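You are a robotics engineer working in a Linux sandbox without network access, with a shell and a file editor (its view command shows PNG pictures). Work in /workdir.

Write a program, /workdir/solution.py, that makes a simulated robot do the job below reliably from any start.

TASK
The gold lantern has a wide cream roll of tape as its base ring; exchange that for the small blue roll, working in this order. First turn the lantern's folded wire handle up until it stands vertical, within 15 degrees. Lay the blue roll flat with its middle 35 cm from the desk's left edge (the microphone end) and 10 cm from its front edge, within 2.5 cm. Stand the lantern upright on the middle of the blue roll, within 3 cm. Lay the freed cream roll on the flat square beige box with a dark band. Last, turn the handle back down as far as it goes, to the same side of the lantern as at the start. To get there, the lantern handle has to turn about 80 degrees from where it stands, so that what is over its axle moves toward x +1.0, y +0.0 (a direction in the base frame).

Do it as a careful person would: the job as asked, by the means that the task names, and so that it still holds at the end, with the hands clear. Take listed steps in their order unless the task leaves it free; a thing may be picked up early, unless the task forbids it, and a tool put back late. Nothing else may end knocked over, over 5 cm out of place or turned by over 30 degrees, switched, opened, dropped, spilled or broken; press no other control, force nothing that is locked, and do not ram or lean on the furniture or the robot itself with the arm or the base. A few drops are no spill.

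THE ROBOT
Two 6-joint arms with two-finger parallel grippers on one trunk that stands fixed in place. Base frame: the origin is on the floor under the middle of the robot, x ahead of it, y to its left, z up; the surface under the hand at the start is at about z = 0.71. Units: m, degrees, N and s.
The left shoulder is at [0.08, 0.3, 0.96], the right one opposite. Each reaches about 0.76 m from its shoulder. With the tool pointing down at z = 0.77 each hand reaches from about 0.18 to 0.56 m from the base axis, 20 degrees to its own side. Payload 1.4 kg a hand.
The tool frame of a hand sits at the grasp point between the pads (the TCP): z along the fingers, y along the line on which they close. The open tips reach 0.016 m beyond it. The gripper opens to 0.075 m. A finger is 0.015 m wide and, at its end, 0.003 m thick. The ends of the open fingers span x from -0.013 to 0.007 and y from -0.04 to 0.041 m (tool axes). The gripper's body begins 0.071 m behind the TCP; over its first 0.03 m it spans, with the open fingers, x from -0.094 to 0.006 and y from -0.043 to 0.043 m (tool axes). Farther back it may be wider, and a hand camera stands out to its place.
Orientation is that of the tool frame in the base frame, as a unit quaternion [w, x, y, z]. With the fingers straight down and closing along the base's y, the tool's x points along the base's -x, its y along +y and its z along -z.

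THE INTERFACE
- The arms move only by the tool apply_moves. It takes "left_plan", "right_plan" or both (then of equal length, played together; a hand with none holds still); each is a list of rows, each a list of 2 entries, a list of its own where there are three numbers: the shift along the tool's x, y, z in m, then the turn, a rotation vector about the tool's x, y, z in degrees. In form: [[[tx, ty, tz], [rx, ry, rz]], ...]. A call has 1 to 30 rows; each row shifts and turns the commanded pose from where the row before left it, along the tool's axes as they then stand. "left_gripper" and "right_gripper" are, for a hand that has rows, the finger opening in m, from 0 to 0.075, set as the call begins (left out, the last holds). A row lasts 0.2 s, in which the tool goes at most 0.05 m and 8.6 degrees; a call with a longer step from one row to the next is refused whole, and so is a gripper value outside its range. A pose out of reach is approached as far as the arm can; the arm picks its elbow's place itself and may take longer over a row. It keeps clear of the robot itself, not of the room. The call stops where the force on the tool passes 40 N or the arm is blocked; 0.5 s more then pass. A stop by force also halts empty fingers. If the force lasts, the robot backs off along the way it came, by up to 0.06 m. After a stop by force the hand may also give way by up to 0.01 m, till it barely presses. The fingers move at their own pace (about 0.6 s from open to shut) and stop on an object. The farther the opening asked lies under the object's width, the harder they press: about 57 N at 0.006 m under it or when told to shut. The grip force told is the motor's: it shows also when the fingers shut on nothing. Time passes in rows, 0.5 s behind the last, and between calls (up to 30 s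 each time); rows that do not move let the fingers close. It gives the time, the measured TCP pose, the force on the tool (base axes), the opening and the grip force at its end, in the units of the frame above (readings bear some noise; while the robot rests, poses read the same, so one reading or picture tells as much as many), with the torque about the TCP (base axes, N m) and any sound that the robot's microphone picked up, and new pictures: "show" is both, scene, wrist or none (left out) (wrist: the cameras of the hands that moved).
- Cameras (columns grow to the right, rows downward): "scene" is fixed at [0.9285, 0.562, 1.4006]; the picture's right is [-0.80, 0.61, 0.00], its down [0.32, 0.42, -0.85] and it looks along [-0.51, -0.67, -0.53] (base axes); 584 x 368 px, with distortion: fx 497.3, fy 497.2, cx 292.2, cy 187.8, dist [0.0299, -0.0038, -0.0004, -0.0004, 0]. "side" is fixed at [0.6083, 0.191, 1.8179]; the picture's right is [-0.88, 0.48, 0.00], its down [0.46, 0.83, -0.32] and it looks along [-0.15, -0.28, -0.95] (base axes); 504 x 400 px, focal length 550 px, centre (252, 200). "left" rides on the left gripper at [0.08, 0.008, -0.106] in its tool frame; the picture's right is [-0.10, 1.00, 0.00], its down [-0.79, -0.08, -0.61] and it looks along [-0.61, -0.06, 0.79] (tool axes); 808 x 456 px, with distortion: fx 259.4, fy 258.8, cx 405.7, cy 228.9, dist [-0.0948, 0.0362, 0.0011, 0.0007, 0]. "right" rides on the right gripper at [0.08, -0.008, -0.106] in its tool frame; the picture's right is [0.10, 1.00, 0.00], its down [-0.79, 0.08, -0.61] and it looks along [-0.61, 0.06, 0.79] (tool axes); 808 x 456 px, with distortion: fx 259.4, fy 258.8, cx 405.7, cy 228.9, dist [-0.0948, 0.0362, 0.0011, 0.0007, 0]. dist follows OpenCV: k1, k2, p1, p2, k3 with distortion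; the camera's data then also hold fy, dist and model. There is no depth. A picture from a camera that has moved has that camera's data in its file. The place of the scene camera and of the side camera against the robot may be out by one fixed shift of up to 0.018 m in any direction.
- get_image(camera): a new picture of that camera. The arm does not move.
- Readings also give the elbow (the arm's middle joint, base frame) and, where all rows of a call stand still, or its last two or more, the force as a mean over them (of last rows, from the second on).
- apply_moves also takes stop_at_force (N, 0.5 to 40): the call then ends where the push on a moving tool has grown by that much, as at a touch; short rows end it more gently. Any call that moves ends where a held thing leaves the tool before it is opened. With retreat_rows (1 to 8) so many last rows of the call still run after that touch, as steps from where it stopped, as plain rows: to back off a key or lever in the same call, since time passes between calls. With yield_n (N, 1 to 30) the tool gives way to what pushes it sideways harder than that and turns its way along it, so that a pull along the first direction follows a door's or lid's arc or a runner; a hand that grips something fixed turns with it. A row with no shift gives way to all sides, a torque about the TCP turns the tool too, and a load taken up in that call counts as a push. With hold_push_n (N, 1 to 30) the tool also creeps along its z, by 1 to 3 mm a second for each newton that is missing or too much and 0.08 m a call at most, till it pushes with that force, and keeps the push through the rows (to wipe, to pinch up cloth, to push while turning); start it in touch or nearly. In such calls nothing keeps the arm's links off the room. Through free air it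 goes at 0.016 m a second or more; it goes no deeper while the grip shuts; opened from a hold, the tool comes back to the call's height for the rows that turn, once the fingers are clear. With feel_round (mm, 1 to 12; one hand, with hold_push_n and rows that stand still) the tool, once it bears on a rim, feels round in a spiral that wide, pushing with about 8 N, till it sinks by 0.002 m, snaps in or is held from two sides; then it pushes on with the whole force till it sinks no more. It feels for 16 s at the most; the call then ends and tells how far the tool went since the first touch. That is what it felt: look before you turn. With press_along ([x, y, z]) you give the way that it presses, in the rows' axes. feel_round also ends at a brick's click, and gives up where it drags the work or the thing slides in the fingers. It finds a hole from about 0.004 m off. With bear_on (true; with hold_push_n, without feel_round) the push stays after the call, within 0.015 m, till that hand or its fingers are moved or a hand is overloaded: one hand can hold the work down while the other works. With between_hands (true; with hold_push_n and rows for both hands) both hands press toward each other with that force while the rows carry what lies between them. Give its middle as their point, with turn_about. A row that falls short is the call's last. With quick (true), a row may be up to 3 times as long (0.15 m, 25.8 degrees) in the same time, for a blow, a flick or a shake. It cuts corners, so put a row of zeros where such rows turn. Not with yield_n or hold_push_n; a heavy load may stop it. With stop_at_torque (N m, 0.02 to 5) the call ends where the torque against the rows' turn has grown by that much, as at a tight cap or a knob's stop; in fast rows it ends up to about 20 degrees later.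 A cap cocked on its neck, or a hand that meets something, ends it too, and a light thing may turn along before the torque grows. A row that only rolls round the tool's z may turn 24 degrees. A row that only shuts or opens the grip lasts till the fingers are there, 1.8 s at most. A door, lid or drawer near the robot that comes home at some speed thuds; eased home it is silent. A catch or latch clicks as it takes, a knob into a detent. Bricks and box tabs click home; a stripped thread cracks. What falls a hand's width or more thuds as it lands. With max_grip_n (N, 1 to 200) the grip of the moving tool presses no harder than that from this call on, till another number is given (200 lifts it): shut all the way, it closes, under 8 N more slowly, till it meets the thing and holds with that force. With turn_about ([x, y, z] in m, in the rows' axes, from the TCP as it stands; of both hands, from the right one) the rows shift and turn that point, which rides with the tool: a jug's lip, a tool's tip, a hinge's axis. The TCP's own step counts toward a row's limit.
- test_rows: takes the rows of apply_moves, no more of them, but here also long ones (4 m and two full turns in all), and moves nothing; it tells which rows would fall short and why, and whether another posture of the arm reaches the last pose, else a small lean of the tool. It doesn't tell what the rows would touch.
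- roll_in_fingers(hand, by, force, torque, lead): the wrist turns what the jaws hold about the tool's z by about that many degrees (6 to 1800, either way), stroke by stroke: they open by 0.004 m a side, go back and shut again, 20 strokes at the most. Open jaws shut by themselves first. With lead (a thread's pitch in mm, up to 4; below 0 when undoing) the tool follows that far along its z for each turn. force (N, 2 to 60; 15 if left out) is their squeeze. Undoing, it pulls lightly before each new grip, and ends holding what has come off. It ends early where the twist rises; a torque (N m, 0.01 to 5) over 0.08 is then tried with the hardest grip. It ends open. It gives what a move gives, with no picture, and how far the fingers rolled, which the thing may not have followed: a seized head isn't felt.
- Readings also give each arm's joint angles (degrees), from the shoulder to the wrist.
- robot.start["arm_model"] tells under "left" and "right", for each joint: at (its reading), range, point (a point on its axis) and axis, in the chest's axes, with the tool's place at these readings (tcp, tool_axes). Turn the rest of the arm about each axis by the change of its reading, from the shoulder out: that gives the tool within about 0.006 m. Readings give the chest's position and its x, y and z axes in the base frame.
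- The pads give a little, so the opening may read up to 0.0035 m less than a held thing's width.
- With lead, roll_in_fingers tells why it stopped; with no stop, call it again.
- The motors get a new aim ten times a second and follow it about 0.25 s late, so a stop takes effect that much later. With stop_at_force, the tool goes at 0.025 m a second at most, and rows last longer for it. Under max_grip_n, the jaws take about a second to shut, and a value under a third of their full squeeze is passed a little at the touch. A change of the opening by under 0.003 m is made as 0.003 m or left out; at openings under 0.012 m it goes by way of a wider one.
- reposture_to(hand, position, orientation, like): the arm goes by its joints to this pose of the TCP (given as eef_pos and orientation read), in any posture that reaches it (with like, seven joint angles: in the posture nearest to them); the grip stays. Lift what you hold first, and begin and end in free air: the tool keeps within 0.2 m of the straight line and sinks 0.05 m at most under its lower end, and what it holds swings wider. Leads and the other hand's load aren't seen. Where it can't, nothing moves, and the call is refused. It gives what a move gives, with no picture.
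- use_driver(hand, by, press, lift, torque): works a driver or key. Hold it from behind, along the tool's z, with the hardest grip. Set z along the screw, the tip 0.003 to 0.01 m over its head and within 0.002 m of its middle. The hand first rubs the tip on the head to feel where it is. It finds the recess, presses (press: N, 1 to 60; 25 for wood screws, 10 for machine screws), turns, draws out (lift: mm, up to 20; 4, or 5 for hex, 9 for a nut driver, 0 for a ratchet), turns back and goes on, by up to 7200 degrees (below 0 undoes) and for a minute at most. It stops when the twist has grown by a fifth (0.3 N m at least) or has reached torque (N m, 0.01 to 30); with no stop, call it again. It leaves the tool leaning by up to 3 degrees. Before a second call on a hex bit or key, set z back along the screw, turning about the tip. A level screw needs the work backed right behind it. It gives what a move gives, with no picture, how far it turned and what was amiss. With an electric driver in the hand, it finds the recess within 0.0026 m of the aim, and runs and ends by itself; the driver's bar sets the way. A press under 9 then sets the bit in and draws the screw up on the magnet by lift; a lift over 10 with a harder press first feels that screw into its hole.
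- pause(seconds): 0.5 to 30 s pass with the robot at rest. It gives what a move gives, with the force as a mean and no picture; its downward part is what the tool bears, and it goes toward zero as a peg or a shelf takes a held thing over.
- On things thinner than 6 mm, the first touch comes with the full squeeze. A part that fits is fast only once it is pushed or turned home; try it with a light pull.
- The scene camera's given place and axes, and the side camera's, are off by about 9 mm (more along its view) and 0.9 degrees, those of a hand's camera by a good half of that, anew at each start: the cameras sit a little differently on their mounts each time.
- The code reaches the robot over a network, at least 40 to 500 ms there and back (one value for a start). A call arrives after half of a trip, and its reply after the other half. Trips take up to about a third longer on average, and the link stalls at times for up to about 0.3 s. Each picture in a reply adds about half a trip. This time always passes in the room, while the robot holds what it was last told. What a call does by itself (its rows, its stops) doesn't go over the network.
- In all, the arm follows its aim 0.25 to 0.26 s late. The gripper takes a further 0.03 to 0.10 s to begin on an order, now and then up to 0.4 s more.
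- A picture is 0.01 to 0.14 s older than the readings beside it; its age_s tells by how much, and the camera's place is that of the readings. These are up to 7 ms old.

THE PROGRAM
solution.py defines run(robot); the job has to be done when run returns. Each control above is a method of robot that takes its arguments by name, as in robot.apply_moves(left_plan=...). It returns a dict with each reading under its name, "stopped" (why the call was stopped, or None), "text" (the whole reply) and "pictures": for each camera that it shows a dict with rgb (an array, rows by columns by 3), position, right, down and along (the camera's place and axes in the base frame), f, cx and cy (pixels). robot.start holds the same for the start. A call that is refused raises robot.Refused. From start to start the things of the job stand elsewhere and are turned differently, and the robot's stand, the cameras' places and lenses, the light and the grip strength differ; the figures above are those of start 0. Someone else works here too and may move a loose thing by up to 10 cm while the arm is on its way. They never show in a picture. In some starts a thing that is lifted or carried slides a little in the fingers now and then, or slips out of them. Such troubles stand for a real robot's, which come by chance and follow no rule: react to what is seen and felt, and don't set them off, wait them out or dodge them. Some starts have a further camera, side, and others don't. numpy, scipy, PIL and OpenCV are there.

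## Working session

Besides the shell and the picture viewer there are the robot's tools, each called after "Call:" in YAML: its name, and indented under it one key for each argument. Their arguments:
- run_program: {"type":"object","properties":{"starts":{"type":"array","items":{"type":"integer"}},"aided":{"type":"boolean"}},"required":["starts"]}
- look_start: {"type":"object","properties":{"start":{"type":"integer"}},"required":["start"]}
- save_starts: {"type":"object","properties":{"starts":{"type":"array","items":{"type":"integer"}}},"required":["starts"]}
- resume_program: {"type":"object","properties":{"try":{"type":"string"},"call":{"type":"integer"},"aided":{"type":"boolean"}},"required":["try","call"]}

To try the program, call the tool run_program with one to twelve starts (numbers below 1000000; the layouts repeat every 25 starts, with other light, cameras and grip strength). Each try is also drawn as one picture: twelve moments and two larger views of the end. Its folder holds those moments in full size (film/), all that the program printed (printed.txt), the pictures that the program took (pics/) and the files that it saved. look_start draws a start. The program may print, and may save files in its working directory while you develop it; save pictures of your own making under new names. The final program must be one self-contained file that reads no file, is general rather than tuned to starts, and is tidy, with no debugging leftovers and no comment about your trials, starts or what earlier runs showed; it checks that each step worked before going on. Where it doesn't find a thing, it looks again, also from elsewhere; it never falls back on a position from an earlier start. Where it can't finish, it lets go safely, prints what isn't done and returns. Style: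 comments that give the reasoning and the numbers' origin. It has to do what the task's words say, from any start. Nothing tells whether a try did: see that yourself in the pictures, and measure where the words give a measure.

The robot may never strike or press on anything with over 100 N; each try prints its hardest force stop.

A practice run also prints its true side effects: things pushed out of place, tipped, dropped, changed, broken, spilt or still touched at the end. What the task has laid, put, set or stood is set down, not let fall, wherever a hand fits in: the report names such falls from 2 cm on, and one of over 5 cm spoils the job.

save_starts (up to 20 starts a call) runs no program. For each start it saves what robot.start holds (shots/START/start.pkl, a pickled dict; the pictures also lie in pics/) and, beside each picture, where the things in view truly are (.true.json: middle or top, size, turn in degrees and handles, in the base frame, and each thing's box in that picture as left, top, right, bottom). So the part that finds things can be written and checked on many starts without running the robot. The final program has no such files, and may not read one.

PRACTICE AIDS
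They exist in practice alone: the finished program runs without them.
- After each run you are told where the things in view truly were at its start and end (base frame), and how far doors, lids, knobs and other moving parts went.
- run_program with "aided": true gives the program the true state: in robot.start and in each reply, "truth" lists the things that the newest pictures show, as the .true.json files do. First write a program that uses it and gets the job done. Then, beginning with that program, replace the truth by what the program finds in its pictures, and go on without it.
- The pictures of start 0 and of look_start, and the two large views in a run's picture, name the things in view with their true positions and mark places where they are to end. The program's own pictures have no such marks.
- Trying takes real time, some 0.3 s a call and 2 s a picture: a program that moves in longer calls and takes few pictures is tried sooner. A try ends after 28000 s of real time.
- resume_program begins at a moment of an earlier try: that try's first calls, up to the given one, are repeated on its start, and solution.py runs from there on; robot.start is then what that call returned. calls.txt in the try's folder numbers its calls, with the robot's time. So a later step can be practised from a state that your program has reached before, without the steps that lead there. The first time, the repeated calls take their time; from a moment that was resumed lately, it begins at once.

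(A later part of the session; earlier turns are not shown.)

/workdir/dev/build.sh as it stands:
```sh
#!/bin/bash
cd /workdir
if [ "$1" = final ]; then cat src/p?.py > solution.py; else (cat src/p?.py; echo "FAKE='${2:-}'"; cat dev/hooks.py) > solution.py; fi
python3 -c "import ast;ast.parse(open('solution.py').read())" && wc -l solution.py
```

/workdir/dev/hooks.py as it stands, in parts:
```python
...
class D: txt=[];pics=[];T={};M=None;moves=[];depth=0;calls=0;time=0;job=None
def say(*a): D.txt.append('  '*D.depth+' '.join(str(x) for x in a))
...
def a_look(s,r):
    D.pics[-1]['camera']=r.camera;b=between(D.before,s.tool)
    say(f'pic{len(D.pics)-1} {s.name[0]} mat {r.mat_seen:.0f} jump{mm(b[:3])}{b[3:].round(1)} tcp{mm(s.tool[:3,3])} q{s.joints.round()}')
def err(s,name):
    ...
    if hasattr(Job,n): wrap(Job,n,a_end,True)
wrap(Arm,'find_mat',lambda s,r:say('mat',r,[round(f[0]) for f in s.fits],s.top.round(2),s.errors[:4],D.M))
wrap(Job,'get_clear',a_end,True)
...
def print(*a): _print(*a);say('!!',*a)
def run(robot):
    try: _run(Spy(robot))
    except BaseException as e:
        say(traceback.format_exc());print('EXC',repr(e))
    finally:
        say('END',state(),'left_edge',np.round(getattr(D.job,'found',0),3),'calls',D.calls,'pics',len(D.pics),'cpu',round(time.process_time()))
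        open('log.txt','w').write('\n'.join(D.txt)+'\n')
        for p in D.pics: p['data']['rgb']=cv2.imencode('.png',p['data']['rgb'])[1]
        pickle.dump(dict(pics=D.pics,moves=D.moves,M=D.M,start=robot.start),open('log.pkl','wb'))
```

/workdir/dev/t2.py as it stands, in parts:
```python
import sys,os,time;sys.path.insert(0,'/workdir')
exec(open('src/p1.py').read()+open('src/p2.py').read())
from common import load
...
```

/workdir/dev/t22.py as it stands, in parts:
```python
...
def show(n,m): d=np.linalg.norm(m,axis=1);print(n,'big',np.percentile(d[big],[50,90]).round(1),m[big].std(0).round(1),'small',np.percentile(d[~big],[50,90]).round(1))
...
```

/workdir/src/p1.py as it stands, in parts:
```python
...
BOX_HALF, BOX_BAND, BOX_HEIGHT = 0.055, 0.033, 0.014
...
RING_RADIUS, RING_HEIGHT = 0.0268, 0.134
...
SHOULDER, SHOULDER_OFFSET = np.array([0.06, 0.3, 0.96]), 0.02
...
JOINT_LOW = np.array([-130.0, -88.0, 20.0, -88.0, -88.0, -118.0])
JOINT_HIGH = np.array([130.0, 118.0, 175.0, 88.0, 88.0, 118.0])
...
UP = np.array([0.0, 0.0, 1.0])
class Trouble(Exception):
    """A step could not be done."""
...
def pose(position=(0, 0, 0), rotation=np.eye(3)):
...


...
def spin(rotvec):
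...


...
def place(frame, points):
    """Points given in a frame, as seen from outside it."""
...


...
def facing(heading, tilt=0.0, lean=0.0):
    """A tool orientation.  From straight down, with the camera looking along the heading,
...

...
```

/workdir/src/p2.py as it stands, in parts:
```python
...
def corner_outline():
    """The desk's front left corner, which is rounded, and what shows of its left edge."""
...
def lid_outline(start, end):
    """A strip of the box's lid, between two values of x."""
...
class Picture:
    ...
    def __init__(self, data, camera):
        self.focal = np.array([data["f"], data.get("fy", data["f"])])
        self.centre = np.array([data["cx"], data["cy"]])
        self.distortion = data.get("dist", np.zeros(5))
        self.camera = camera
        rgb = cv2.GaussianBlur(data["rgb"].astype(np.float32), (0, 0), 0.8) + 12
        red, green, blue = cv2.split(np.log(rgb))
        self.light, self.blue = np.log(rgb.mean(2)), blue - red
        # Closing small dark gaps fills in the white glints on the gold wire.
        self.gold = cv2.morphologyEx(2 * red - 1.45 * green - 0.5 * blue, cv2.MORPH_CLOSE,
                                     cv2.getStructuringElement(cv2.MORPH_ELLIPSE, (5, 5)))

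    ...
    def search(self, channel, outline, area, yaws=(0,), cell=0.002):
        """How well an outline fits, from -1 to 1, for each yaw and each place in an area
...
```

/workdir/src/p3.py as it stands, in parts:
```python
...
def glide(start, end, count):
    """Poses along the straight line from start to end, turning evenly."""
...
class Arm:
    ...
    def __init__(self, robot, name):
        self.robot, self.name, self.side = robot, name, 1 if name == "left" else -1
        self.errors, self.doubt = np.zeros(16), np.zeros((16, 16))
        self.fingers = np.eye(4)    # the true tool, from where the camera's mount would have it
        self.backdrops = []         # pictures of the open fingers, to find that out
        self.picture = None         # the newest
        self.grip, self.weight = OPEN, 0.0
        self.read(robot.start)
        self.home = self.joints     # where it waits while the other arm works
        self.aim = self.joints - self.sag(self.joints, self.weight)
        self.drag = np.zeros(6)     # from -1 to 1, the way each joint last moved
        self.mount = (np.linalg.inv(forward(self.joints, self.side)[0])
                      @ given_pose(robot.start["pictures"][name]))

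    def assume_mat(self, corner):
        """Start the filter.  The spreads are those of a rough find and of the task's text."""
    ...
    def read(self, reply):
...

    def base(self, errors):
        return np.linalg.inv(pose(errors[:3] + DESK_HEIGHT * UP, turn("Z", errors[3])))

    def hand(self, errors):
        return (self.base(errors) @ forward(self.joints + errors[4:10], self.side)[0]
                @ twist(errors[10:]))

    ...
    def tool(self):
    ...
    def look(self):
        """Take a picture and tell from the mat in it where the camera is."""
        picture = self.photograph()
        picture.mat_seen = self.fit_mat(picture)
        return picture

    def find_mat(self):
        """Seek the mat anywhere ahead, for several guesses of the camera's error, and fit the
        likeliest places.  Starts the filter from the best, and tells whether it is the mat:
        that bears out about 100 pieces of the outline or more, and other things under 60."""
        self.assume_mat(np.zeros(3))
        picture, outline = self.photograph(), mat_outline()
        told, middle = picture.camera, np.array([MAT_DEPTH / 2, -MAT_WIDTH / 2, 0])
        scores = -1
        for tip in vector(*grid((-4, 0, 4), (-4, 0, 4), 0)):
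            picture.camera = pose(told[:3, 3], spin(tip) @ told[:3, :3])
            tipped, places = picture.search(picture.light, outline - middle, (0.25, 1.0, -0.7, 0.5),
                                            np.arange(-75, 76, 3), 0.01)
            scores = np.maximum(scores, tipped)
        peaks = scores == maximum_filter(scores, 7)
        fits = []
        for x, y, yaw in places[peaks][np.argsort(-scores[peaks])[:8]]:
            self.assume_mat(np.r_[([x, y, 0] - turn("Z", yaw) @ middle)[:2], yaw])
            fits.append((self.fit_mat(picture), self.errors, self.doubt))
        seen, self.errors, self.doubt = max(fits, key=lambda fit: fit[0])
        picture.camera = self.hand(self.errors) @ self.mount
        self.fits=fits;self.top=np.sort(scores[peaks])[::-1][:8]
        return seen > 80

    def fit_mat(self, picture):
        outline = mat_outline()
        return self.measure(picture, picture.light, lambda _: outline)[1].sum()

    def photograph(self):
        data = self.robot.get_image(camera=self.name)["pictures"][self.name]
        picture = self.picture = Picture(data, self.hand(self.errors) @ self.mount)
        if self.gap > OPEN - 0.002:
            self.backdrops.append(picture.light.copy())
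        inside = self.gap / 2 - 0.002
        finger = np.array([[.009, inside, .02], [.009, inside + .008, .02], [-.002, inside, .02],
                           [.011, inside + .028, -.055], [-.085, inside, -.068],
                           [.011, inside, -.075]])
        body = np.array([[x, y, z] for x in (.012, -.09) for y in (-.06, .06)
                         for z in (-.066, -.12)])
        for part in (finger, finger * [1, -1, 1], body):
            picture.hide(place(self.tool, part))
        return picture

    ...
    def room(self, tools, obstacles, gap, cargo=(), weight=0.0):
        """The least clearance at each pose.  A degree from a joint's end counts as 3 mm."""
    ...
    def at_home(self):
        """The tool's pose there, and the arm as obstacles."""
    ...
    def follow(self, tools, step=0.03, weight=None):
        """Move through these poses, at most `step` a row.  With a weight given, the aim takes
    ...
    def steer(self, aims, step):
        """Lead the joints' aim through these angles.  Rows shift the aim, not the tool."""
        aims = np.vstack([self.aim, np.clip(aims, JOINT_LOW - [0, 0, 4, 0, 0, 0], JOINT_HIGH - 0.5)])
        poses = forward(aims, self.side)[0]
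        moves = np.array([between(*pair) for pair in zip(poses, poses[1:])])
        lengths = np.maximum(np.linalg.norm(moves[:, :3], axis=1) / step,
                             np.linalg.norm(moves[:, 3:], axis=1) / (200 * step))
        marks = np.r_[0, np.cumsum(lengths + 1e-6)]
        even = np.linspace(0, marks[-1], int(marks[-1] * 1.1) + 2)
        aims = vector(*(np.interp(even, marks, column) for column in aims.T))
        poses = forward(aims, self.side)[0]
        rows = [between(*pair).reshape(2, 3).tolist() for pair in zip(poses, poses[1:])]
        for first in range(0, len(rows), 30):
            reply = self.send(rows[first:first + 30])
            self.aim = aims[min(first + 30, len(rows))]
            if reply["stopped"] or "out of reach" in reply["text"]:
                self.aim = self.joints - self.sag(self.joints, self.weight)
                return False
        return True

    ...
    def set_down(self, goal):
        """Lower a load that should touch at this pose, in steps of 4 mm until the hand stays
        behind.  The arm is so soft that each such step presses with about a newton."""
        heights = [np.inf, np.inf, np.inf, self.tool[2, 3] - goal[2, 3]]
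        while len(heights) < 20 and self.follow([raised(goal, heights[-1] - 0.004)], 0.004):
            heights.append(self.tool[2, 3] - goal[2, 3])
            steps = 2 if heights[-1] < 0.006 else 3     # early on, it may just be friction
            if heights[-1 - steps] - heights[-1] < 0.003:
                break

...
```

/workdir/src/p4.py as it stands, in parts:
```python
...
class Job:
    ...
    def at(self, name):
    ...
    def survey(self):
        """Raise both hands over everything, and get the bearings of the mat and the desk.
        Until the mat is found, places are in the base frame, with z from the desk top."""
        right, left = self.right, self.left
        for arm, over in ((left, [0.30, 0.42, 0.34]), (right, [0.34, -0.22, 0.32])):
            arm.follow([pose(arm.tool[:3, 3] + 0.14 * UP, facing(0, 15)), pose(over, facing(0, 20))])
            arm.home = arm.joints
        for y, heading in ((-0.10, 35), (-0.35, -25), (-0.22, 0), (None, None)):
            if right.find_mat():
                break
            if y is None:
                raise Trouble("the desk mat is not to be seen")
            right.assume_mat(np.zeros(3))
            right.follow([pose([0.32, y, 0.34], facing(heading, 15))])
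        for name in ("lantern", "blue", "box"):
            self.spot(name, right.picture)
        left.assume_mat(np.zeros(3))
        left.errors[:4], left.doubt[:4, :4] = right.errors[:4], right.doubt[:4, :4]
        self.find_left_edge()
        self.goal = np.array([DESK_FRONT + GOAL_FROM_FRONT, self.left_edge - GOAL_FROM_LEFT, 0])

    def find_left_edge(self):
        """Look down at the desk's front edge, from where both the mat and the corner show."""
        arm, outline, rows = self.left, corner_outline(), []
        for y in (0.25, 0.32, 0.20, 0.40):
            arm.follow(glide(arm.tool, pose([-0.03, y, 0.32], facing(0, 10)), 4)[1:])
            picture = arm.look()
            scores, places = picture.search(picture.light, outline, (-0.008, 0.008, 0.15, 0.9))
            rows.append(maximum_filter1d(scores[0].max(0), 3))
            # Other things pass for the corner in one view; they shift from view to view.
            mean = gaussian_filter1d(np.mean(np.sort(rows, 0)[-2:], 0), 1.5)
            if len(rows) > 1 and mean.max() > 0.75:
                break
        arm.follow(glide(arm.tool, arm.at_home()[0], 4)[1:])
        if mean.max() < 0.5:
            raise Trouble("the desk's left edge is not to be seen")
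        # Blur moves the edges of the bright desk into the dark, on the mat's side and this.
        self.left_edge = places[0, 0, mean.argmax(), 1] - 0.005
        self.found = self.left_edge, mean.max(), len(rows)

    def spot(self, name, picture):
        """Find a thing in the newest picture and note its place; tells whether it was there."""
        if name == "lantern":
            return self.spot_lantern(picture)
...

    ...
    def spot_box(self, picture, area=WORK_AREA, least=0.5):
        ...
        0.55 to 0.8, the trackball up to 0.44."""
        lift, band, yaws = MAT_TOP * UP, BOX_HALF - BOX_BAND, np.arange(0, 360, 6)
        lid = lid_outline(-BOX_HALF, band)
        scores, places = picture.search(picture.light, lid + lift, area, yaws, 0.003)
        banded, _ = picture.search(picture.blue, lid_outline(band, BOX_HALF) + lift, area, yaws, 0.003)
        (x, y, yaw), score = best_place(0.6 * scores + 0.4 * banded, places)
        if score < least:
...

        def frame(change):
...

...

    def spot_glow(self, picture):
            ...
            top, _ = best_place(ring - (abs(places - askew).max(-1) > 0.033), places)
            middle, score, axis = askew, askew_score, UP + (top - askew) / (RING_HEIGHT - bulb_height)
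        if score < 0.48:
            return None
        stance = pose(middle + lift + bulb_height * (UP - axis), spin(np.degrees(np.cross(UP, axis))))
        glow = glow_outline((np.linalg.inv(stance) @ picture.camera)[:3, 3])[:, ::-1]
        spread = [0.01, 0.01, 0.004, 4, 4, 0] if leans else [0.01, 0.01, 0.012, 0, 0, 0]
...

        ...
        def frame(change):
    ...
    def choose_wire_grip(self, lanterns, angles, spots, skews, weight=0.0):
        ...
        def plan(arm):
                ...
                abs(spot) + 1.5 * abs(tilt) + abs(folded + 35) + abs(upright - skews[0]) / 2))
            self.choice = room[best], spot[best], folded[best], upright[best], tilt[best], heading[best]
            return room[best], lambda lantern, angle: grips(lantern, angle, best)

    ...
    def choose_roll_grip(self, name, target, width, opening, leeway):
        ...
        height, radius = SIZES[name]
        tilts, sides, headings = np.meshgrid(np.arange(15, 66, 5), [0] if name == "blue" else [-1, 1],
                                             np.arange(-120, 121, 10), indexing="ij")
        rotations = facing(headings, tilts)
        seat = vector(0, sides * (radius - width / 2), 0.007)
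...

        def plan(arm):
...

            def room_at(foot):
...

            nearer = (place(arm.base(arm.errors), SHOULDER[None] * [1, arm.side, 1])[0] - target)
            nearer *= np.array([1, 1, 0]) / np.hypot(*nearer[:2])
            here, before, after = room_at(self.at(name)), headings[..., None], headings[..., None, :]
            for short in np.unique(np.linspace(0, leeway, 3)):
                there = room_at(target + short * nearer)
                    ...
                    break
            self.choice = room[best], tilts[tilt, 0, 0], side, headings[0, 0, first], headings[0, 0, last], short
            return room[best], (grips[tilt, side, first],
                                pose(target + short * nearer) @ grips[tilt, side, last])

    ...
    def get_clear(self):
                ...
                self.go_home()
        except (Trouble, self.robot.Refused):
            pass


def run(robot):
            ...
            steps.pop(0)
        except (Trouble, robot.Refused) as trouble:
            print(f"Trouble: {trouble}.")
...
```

Call:
run_program:
  starts: [34,35]
  aided: true

```text
start 34: the program ran to its end; ended at 416 s after 251 calls; force stops 0; side effects: none; picture: runs/019_start34/film.png
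truly, at the start (base frame, m): lantern handle middle [0.408, -0.12, 0.787], turned to 80.0 degrees (shut -80.0, open 80.0); insulating tape middle [0.492, -0.384, 0.722], turned -123.0 degrees; desk left side top [0.52, 0.12, 0.71], turned -90.0 degrees; table lantern middle [0.5, -0.12, 0.805], turned -90.0 degrees; masking tape middle [0.5, -0.12, 0.725], turned -90.0 degrees; sealed box of bass strings middle [0.61, -0.339, 0.72], turned -90.0 degrees; microphone mute button middle [0.521, 0.241, 0.893], slid to -0.0 (shut 0.0, open 0.002); microphone middle [0.514, 0.224, 0.86], turned to -0.0 degrees (shut -10.0, open 45.0); microphone arm middle [0.535, 0.346, 0.813], turned to 0.0 degrees (shut -50.0, open 15.0); lantern dial middle [0.5, -0.12, 0.876], turned to 120.0 degrees (shut 0.0, open 180.0); microphone forearm middle [0.606, 0.34, 0.884], turned to -0.0 degrees (shut -40.0, open 60.0); felt desk mat middle [0.563, -0.342, 0.711], turned -90.0 degrees; headset middle [0.6, 0.485, 0.801], turned -90.0 degrees; palm pad middle [0.479, -0.59, 0.72]; thumb ball middle [0.597, -0.569, 0.74], turned to -0.0 degrees (shut 0.0, open 360.0); steel tumbler middle [0.711, 0.106, 0.796], turned -90.0 degrees
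truly, at the end (base frame, m): lantern handle middle [0.397, 0.058, 0.778], turned to 80.0 degrees (shut -80.0, open 80.0); insulating tape middle [0.49, 0.079, 0.719], turned -74.0 degrees; desk left side top [0.52, 0.12, 0.71], turned -90.0 degrees; table lantern middle [0.485, 0.081, 0.796], turned -75.0 degrees; masking tape middle [0.615, -0.336, 0.739], turned -92.0 degrees; sealed box of bass strings middle [0.61, -0.339, 0.72], turned -90.0 degrees; microphone mute button middle [0.521, 0.241, 0.893], slid to -0.0 (shut 0.0, open 0.002); microphone arm middle [0.535, 0.346, 0.813], turned to 0.0 degrees (shut -50.0, open 15.0); microphone middle [0.514, 0.224, 0.86], turned to -0.0 degrees (shut -10.0, open 45.0); microphone forearm middle [0.606, 0.34, 0.884], turned to -0.0 degrees (shut -40.0, open 60.0); lantern dial middle [0.485, 0.081, 0.867], turned to 120.0 degrees (shut 0.0, open 180.0); felt desk mat middle [0.563, -0.342, 0.711], turned -90.0 degrees; headset middle [0.6, 0.485, 0.801], turned -90.0 degrees
truly, parts that move: lantern handle turns from -80 (shut) to 80 (open) degrees: 80 at the start, -0.6 to 80 on the way, 80 at the end; microphone mute button slides from 0 (shut) to 2 (open) mm: -0 at the start, -0 to -0 on the way, -0 at the end; microphone turns from -10 (shut) to 45 (open) degrees: -0 at the start, -0 to -0 on the way, -0 at the end; microphone arm turns from -50 (shut) to 15 (open) degrees: 0 at the start, 0 to 0 on the way, 0 at the end; lantern dial turns from 0 (shut) to 180 (open) degrees: 120 at the start, 120 to 120 on the way, 120 at the end; microphone forearm turns from -40 (shut) to 60 (open) degrees: -0 at the start, -0 to -0 on the way, -0 at the end; thumb ball turns from 0 (shut) to 360 (open) degrees: -0 at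 the start, -0 to -0 on the way, -0 at the end; small monitor turns from 0 (shut) to 20 (open) degrees: -0 at the start, -0 to -0 on the way, -0 at the end

start 35: the program ran to its end; ended at 461 s after 262 calls; force stops 0; side effects: none; picture: runs/019_start35/film.png
truly, at the start (base frame, m): lantern handle middle [0.358, -0.12, 0.787], turned to 80.0 degrees (shut -80.0, open 80.0); insulating tape middle [0.387, -0.238, 0.722], turned 11.0 degrees; desk left side top [0.47, 0.12, 0.71], turned -90.0 degrees; table lantern middle [0.45, -0.12, 0.805], turned -90.0 degrees; masking tape middle [0.45, -0.12, 0.725], turned -90.0 degrees; sealed box of bass strings middle [0.57, -0.372, 0.72], turned -33.0 degrees; microphone mute button middle [0.471, 0.241, 0.893], slid to -0.0 (shut 0.0, open 0.002); microphone middle [0.464, 0.224, 0.86], turned to -0.0 degrees (shut -10.0, open 45.0); microphone arm middle [0.485, 0.346, 0.813], turned to 0.0 degrees (shut -50.0, open 15.0); microphone forearm middle [0.556, 0.34, 0.884], turned to -0.0 degrees (shut -40.0, open 60.0); lantern dial middle [0.45, -0.12, 0.876], turned to 120.0 degrees (shut 0.0, open 180.0); felt desk mat middle [0.513, -0.342, 0.711], turned -90.0 degrees; headset middle [0.55, 0.485, 0.801], turned -90.0 degrees; small monitor middle [0.728, -0.318, 0.846], turned to -0.0 degrees (shut 0.0, open 20.0); palm pad middle [0.429, -0.59, 0.72]; steel tumbler middle [0.661, 0.106, 0.796], turned -90.0 degrees
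truly, at the end (base frame, m): lantern handle middle [0.351, 0.054, 0.778], turned to 80.0 degrees (shut -80.0, open 80.0); insulating tape middle [0.44, 0.081, 0.719], turned 62.0 degrees; desk left side top [0.47, 0.12, 0.71], turned -90.0 degrees; table lantern middle [0.439, 0.078, 0.796], turned -75.0 degrees; masking tape middle [0.571, -0.371, 0.739], turned -92.0 degrees; sealed box of bass strings middle [0.571, -0.373, 0.72], turned -33.0 degrees; microphone mute button middle [0.471, 0.241, 0.893], slid to -0.0 (shut 0.0, open 0.002); microphone arm middle [0.485, 0.346, 0.813], turned to 0.0 degrees (shut -50.0, open 15.0); microphone forearm middle [0.556, 0.34, 0.884], turned to -0.0 degrees (shut -40.0, open 60.0); microphone middle [0.464, 0.224, 0.86], turned to -0.0 degrees (shut -10.0, open 45.0); lantern dial middle [0.439, 0.078, 0.867], turned to 120.0 degrees (shut 0.0, open 180.0); headset middle [0.55, 0.485, 0.801], turned -90.0 degrees; felt desk mat middle [0.513, -0.342, 0.711], turned -90.0 degrees
truly, parts that move: lantern handle turns from -80 (shut) to 80 (open) degrees: 80 at the start, -3.1 to 80 on the way, 80 at the end; microphone mute button slides from 0 (shut) to 2 (open) mm: -0 at the start, -0 to -0 on the way, -0 at the end; microphone turns from -10 (shut) to 45 (open) degrees: -0 at the start, -0 to -0 on the way, -0 at the end; microphone arm turns from -50 (shut) to 15 (open) degrees: 0 at the start, 0 to 0 on the way, 0 at the end; microphone forearm turns from -40 (shut) to 60 (open) degrees: -0 at the start, -0 to -0 on the way, -0 at the end; lantern dial turns from 0 (shut) to 180 (open) degrees: 120 at the start, 120 to 120 on the way, 120 at the end; small monitor turns from 0 (shut) to 20 (open) degrees: -0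 at the start, -0 to -0 on the way, -0 at the end; thumb ball turns from 0 (shut) to 360 (open) degrees: -0 at the start, -0 to -0 on the way, -0 at the end
```

```bash
cd /workdir; python3 - <<'E'
import glob,re
rows=[]
for fn in sorted(glob.glob('runs/01[4-9]_*/log.txt')):
    ls=open(fn).read().split('\n');ctx=''
    for i,l in enumerate(ls):
        if l.startswith('>'): ctx=l
        m=re.search(r'down \[(.*?)\] goal \[(.*?)\]',l)
        if m:
            k='la' if 'lantern' in ctx else 'bl' if 'blue' in ctx else 'cr'
            g=[x for x in ls[i+1:i+4] if 'grip' in x][0]
            f=lambda s:[int(x) for x in re.search(k+r'\[(.*?)\]',s)[1].split()]
            a,b=f(l),f(g)
            rows.append((k,a[2]-b[2],round(((a[0]-b[0])**2+(a[1]-b[1])**2)**.5),int(m[1].split()[-1])-int(m[2]),fn[5:16],m[1]))
for k in('bl','la','cr'):
    r=[x for x in rows if x[0]==k];print(k,len(r),'fall',[x[1] for x in r],'\n   rel',[x[3] for x in r])
    for x in r:
        if x[1]>3 or x[2]>3: print('    ',x)
E
```

```text
bl 30 fall [1, 1, 1, 1, 3, 2, 1, 1, 1, 1, 2, 1, 1, 1, 1, 1, 1, 1, 1, 1, 1, 1, 1, 1, 1, 6, 1, 1, 1, 1] 
   rel [2, 2, 2, 1, 9, 2, 2, 0, 2, 1, 2, 5, 1, 2, 3, 2, 2, 0, 1, 5, 3, 0, 1, 6, 2, 11, 0, 1, 2, -1]
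     ('bl', 6, 2, 11, '019_start34', '55 62 64 41 41 36 30 29 29 29')
la 25 fall [0, 0, 0, 0, 0, 0, 0, 0, 0, 0, 0, 1, 1, 0, 0, 0, 7, 1, 1, 1, 0, 0, 0, 0, 0] 
   rel [5, 2, 7, 6, 3, 6, 4, 6, -1, 7, 5, 7, 2, 9, 3, 1, 7, 4, 11, -15, 1, 4, -15, -4, 0]
     ('la', 7, 6, 7, '018_start29', '239 222 233 232 230 222 224 228 226 223')
cr 21 fall [1, 1, 2, 3, 1, 1, 1, 3, 1, 1, 1, 4, 3, 1, 1, 1, 1, 1, 4, 5, 1] 
   rel [0, -1, 1, 4, -1, 0, 0, 2, 1, -1, 3, 3, 2, 1, 1, 3, -1, -1, 4, 4, -1]
     ('cr', 4, 1, 3, '016_start40', '53 60 59 59 54 51 45 39 39 38')
     ('cr', 4, 0, 4, '018_start58', '61 61 63 64 59 54 53 46 45 45')
     ('cr', 5, 1, 4, '019_start34', '53 60 57 60 58 53 44 41 40 39')
```

```bash
cd /workdir; grep -h -E "^  pic[0-9] l mat" runs/01[3-9]_*/log.txt | awk '{print $4}' | sort -n | head -12 | tr '\n' ' '; echo; grep -h END runs/01[3-9]_*/log.txt | grep -o "left_edge.*\]" | sort | awk '{printf "%s %s %s| ",$2,$3,$4}'; echo; grep -h "^  mat " runs/01[3-9]_*/log.txt | python3 -c "
import sys,re
print(sorted(max(map(int,re.search(r'\[(.*?)\]',l)[1].split(','))) for l in sys.stdin))"; awk 'length>100{print FILENAME":"FNR": "length}' src/*.py; python3 -m pyflakes solution.py 2>/dev/null | head
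```

```text
56 83 84 84 85 86 87 88 89 89 90 90 
[0.417 0.753 2.| [0.419 0.772 2.| [0.419 0.796 2.| [0.419 0.802 2.| [0.419 0.812 2.| [0.419 0.841 3.| [0.421 0.797 2.| [0.421 0.797 2.| [0.421 0.806 2.| [0.421 0.814 2.| [0.421 0.82 2.| [0.421 0.823 2.| [0.421 0.825 2.| [0.421 0.828 2.| [0.421 0.832 2.| [0.421 0.836 2.| [0.421 0.854 3.| [0.421 0.862 3.| [0.421 0.865 3.| [0.423 0.764 2.| [0.423 0.816 2.| [0.423 0.818 2.| [0.423 0.822 2.| [0.423 0.827 2.| [0.423 0.832 2.| [0.423 0.838 2.| [0.423 0.84 2.| [0.423 0.842 2.| [0.423 0.847 2.| [0.423 0.85 2.| [0.425 0.842 2.| [0.425 0.844 2.| [0.425 0.846 2.| [0.427 0.866 2.| [0.427 0.866 2.| [0.427 0.876 2.| 
[98, 102, 103, 104, 105, 105, 106, 107, 107, 108, 111, 111, 111, 112, 112, 112, 113, 114, 118, 120, 124, 124, 124, 125, 125, 129, 130, 131, 132, 132, 133, 134, 135, 138, 140, 148]
src/p3.py:291: 101
src/p4.py:143: 101
src/p4.py:215: 103
src/p4.py:242: 102
src/p4.py:245: 102
src/p4.py:323: 104
src/p4.py:393: 102
src/p4.py:410: 101
src/p4.py:421: 113
```

```bash
cd /workdir; python3 - <<'E'
def rep(a,b):
    global s
    assert s.count(a)==1,(s.count(a),a)
    s=s.replace(a,b)
s=open('src/p3.py').read()
rep("        self.fits=fits;self.top=np.sort(scores[peaks])[::-1][:8]\n","")
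rep('''        picture.mat_seen = self.fit_mat(picture)
''','''        picture.mat_support = self.fit_mat(picture)
''')
rep('''    def fit_mat(self, picture):
''','''    def fit_mat(self, picture):
        """Correct the filter by the mat's outline; gives how many pieces are borne out."""
''')
rep('''    def photograph(self):
''','''    def photograph(self):
        """A new picture, with the gripper itself blanked out."""
''')
rep('''            if heights[-1 - steps] - heights[-1] < 0.003:''','''            if max(heights[-1 - steps:]) - heights[-1] < 0.003:''')
rep('''        aims = np.vstack([self.aim, np.clip(aims, JOINT_LOW - [0, 0, 4, 0, 0, 0], JOINT_HIGH - 0.5)])
''','''        low = JOINT_LOW - [0, 0, 4, 0, 0, 0]    # a loaded elbow needs its aim past the planned end
        aims = np.vstack([self.aim, np.clip(aims, low, JOINT_HIGH - 0.5)])
''')
rep('''        lengths = np.maximum(np.linalg.norm(moves[:, :3], axis=1) / step,
''','''        # A row of 0.03 m may turn by 6 degrees; both are well within the robot's limits.
        lengths = np.maximum(np.linalg.norm(moves[:, :3], axis=1) / step,
''')
rep('''        self.drag = np.zeros(6)     # from -1 to 1, the way each joint last moved
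''','''        self.drag = np.zeros(6)     # from -1 to 1, the way each joint last moved
''')
rep('''    def base(self, errors):
''','''    def base(self, errors):
        """The robot's base in the mat's frame."""
''')
rep('''    def hand(self, errors):
''','''    def hand(self, errors):
        """The tool's pose as the camera's told place on it has it."""
''')
open('src/p3.py','w').write(s)

s=open('src/p2.py').read()
rep('''        self.camera = camera
''','''        self.camera = camera
        self.mat_support = 0.0      # how much of the mat's outline bears that pose out
''')
open('src/p2.py','w').write(s)

s=open('src/p4.py').read()
rep('''            arm.follow([pose(arm.tool[:3, 3] + 0.14 * UP, facing(0, 15)), pose(over, facing(0, 20))])
''','''            arm.assume_mat(np.zeros(3))
            arm.follow([pose([*arm.tool[:2, 3], 0.32], facing(0, 15)), pose(over, facing(0, 20))])
''')
rep('''        left.assume_mat(np.zeros(3))
        left.errors''','''        left.errors''')
old=s[s.index("    def find_left_edge"):s.index("    def spot(self")]
rep(old,'''    def find_left_edge(self):
        """Look down at the desk's front edge, from where both the mat and the corner show."""
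        arm, outline, rows, score = self.left, corner_outline(), [], 0
        for y in (0.25, 0.32, 0.20, 0.40):
            arm.follow(glide(arm.tool, pose([-0.03, y, 0.32], facing(0, 10)), 4)[1:])
            picture = arm.look()
            if picture.mat_support < 45:    # half the usual: the camera's place is in doubt
                continue
            scores, places = picture.search(picture.light, outline, (-0.008, 0.008, 0.15, 0.9))
            rows.append(maximum_filter1d(scores[0].max(0), 3))
            # Other things pass for the corner in one view; they shift from view to view.
            mean = gaussian_filter1d(np.mean(np.sort(rows, 0)[-2:], 0), 1.5)
            edge, score = places[0, 0, mean.argmax(), 1], mean.max()
            if len(rows) > 1 and score > 0.75:
                break
        arm.follow(glide(arm.tool, arm.at_home()[0], 4)[1:])
        if score < 0.5:
            raise Trouble("the desk's left edge is not to be seen")
        # Blur moves the edges of the bright desk into the dark, on the mat's side and this.
        self.left_edge = edge - 0.005

''')
rep('''        banded, _ = picture.search(picture.blue, lid_outline(band, BOX_HALF) + lift, area, yaws, 0.003)
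''','''        banded, _ = picture.search(picture.blue, strip + lift, area, yaws, 0.003)
''')
rep('''        lid = lid_outline(-BOX_HALF, band)
''','''        lid, strip = lid_outline(-BOX_HALF, band), lid_outline(band, BOX_HALF)
''')
rep('''            middle, score, axis = askew, askew_score, UP + (top - askew) / (RING_HEIGHT - bulb_height)
''','''            middle, score = askew, askew_score
            axis = UP + (top - askew) / (RING_HEIGHT - bulb_height)
''')
rep('''        stance = pose(middle + lift + bulb_height * (UP - axis), spin(np.degrees(np.cross(UP, axis))))
''','''        foot = middle + lift + bulb_height * (UP - axis)
        stance = pose(foot, spin(np.degrees(np.cross(UP, axis))))
''')
rep('''            self.choice = room[best], spot[best], folded[best], upright[best], tilt[best], heading[best]
''','')
rep('''            self.choice = room[best], tilts[tilt, 0, 0], side, headings[0, 0, first], headings[0, 0, last], short
''','')
rep('''        tilts, sides, headings = np.meshgrid(np.arange(15, 66, 5), [0] if name == "blue" else [-1, 1],
                                             np.arange(-120, 121, 10), indexing="ij")
''','''        walls = [0] if name == "blue" else [-1, 1]
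        tilts, sides, headings = np.meshgrid(np.arange(15, 66, 5), walls, np.arange(-120, 121, 10),
                                             indexing="ij")
''')
rep('''            nearer = (place(arm.base(arm.errors), SHOULDER[None] * [1, arm.side, 1])[0] - target)
''','''            nearer = place(arm.base(arm.errors), SHOULDER[None] * [1, arm.side, 1])[0] - target
''')
rep('''            here, before, after = room_at(self.at(name)), headings[..., None], headings[..., None, :]
''','''            here = room_at(self.at(name))
            before, after = headings[..., None], headings[..., None, :]
''')
rep('''        except (Trouble, self.robot.Refused):
            pass
''','''        except (Trouble, self.robot.Refused) as trouble:
            print(f"The hand stays where it is: {trouble}.")
''')
rep('''        except (Trouble, robot.Refused) as trouble:''','''        except (Trouble, robot.Refused, np.linalg.LinAlgError) as trouble:''')
open('src/p4.py','w').write(s)
h=open('dev/hooks.py').read()
h=h.replace("mat_seen","mat_support").replace("say('mat',r,[round(f[0]) for f in s.fits],s.top.round(2),s.errors[:4],D.M)","say('mat',r,s.errors[:4],D.M)").replace("np.round(getattr(D.job,'found',0),3)","D.job.left_edge")
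open('dev/hooks.py','w').write(h)
E
awk 'length>100{print FILENAME":"FNR": "length}' src/*.py; grep -n "JOINT_LOW" src/*.py; sed -n '/^class Job/,/def spot(self/p' src/p4.py | sed -n 1,14p; dev/build.sh final
```

```text
src/p1.py:39:JOINT_LOW = np.array([-130.0, -88.0, 20.0, -88.0, -88.0, -118.0])
src/p3.py:210:        slack = 0.003 * np.minimum(aims - JOINT_LOW, JOINT_HIGH - aims).min(-1)
src/p3.py:294:        low = JOINT_LOW - [0, 0, 4, 0, 0, 0]    # a loaded elbow needs its aim past the planned end
class Job:
    def __init__(self, robot):
        self.robot = robot
        self.right, self.left = Arm(robot, "right"), Arm(robot, "left")
        self.arm = self.right       # the one at work; the other waits at home
        self.left_edge = None       # the desk's
        self.goal = None            # the blue roll's
        self.places = {}            # the pose of the middle of each thing's foot
        self.handle = None          # its angle, positive to the side where it lay at first

    def at(self, name):
        return self.places[name][:3, 3]

    def other(self, arm):
1328 solution.py
```

```bash
cd /workdir; sed -i 's|# a loaded elbow needs its aim past the planned end|# the elbow sags, so its aim lies nearer to straight|' src/p3.py; awk 'length>100{print FILENAME":"FNR": "length}' src/*.py; dev/build.sh final; grep -nE "truth|open\(|pickle|trial|debug" solution.py; md5sum solution.py
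```

```text
1328 solution.py
ff8c34bb8c4ea01256440d5b77c43269  solution.py
```

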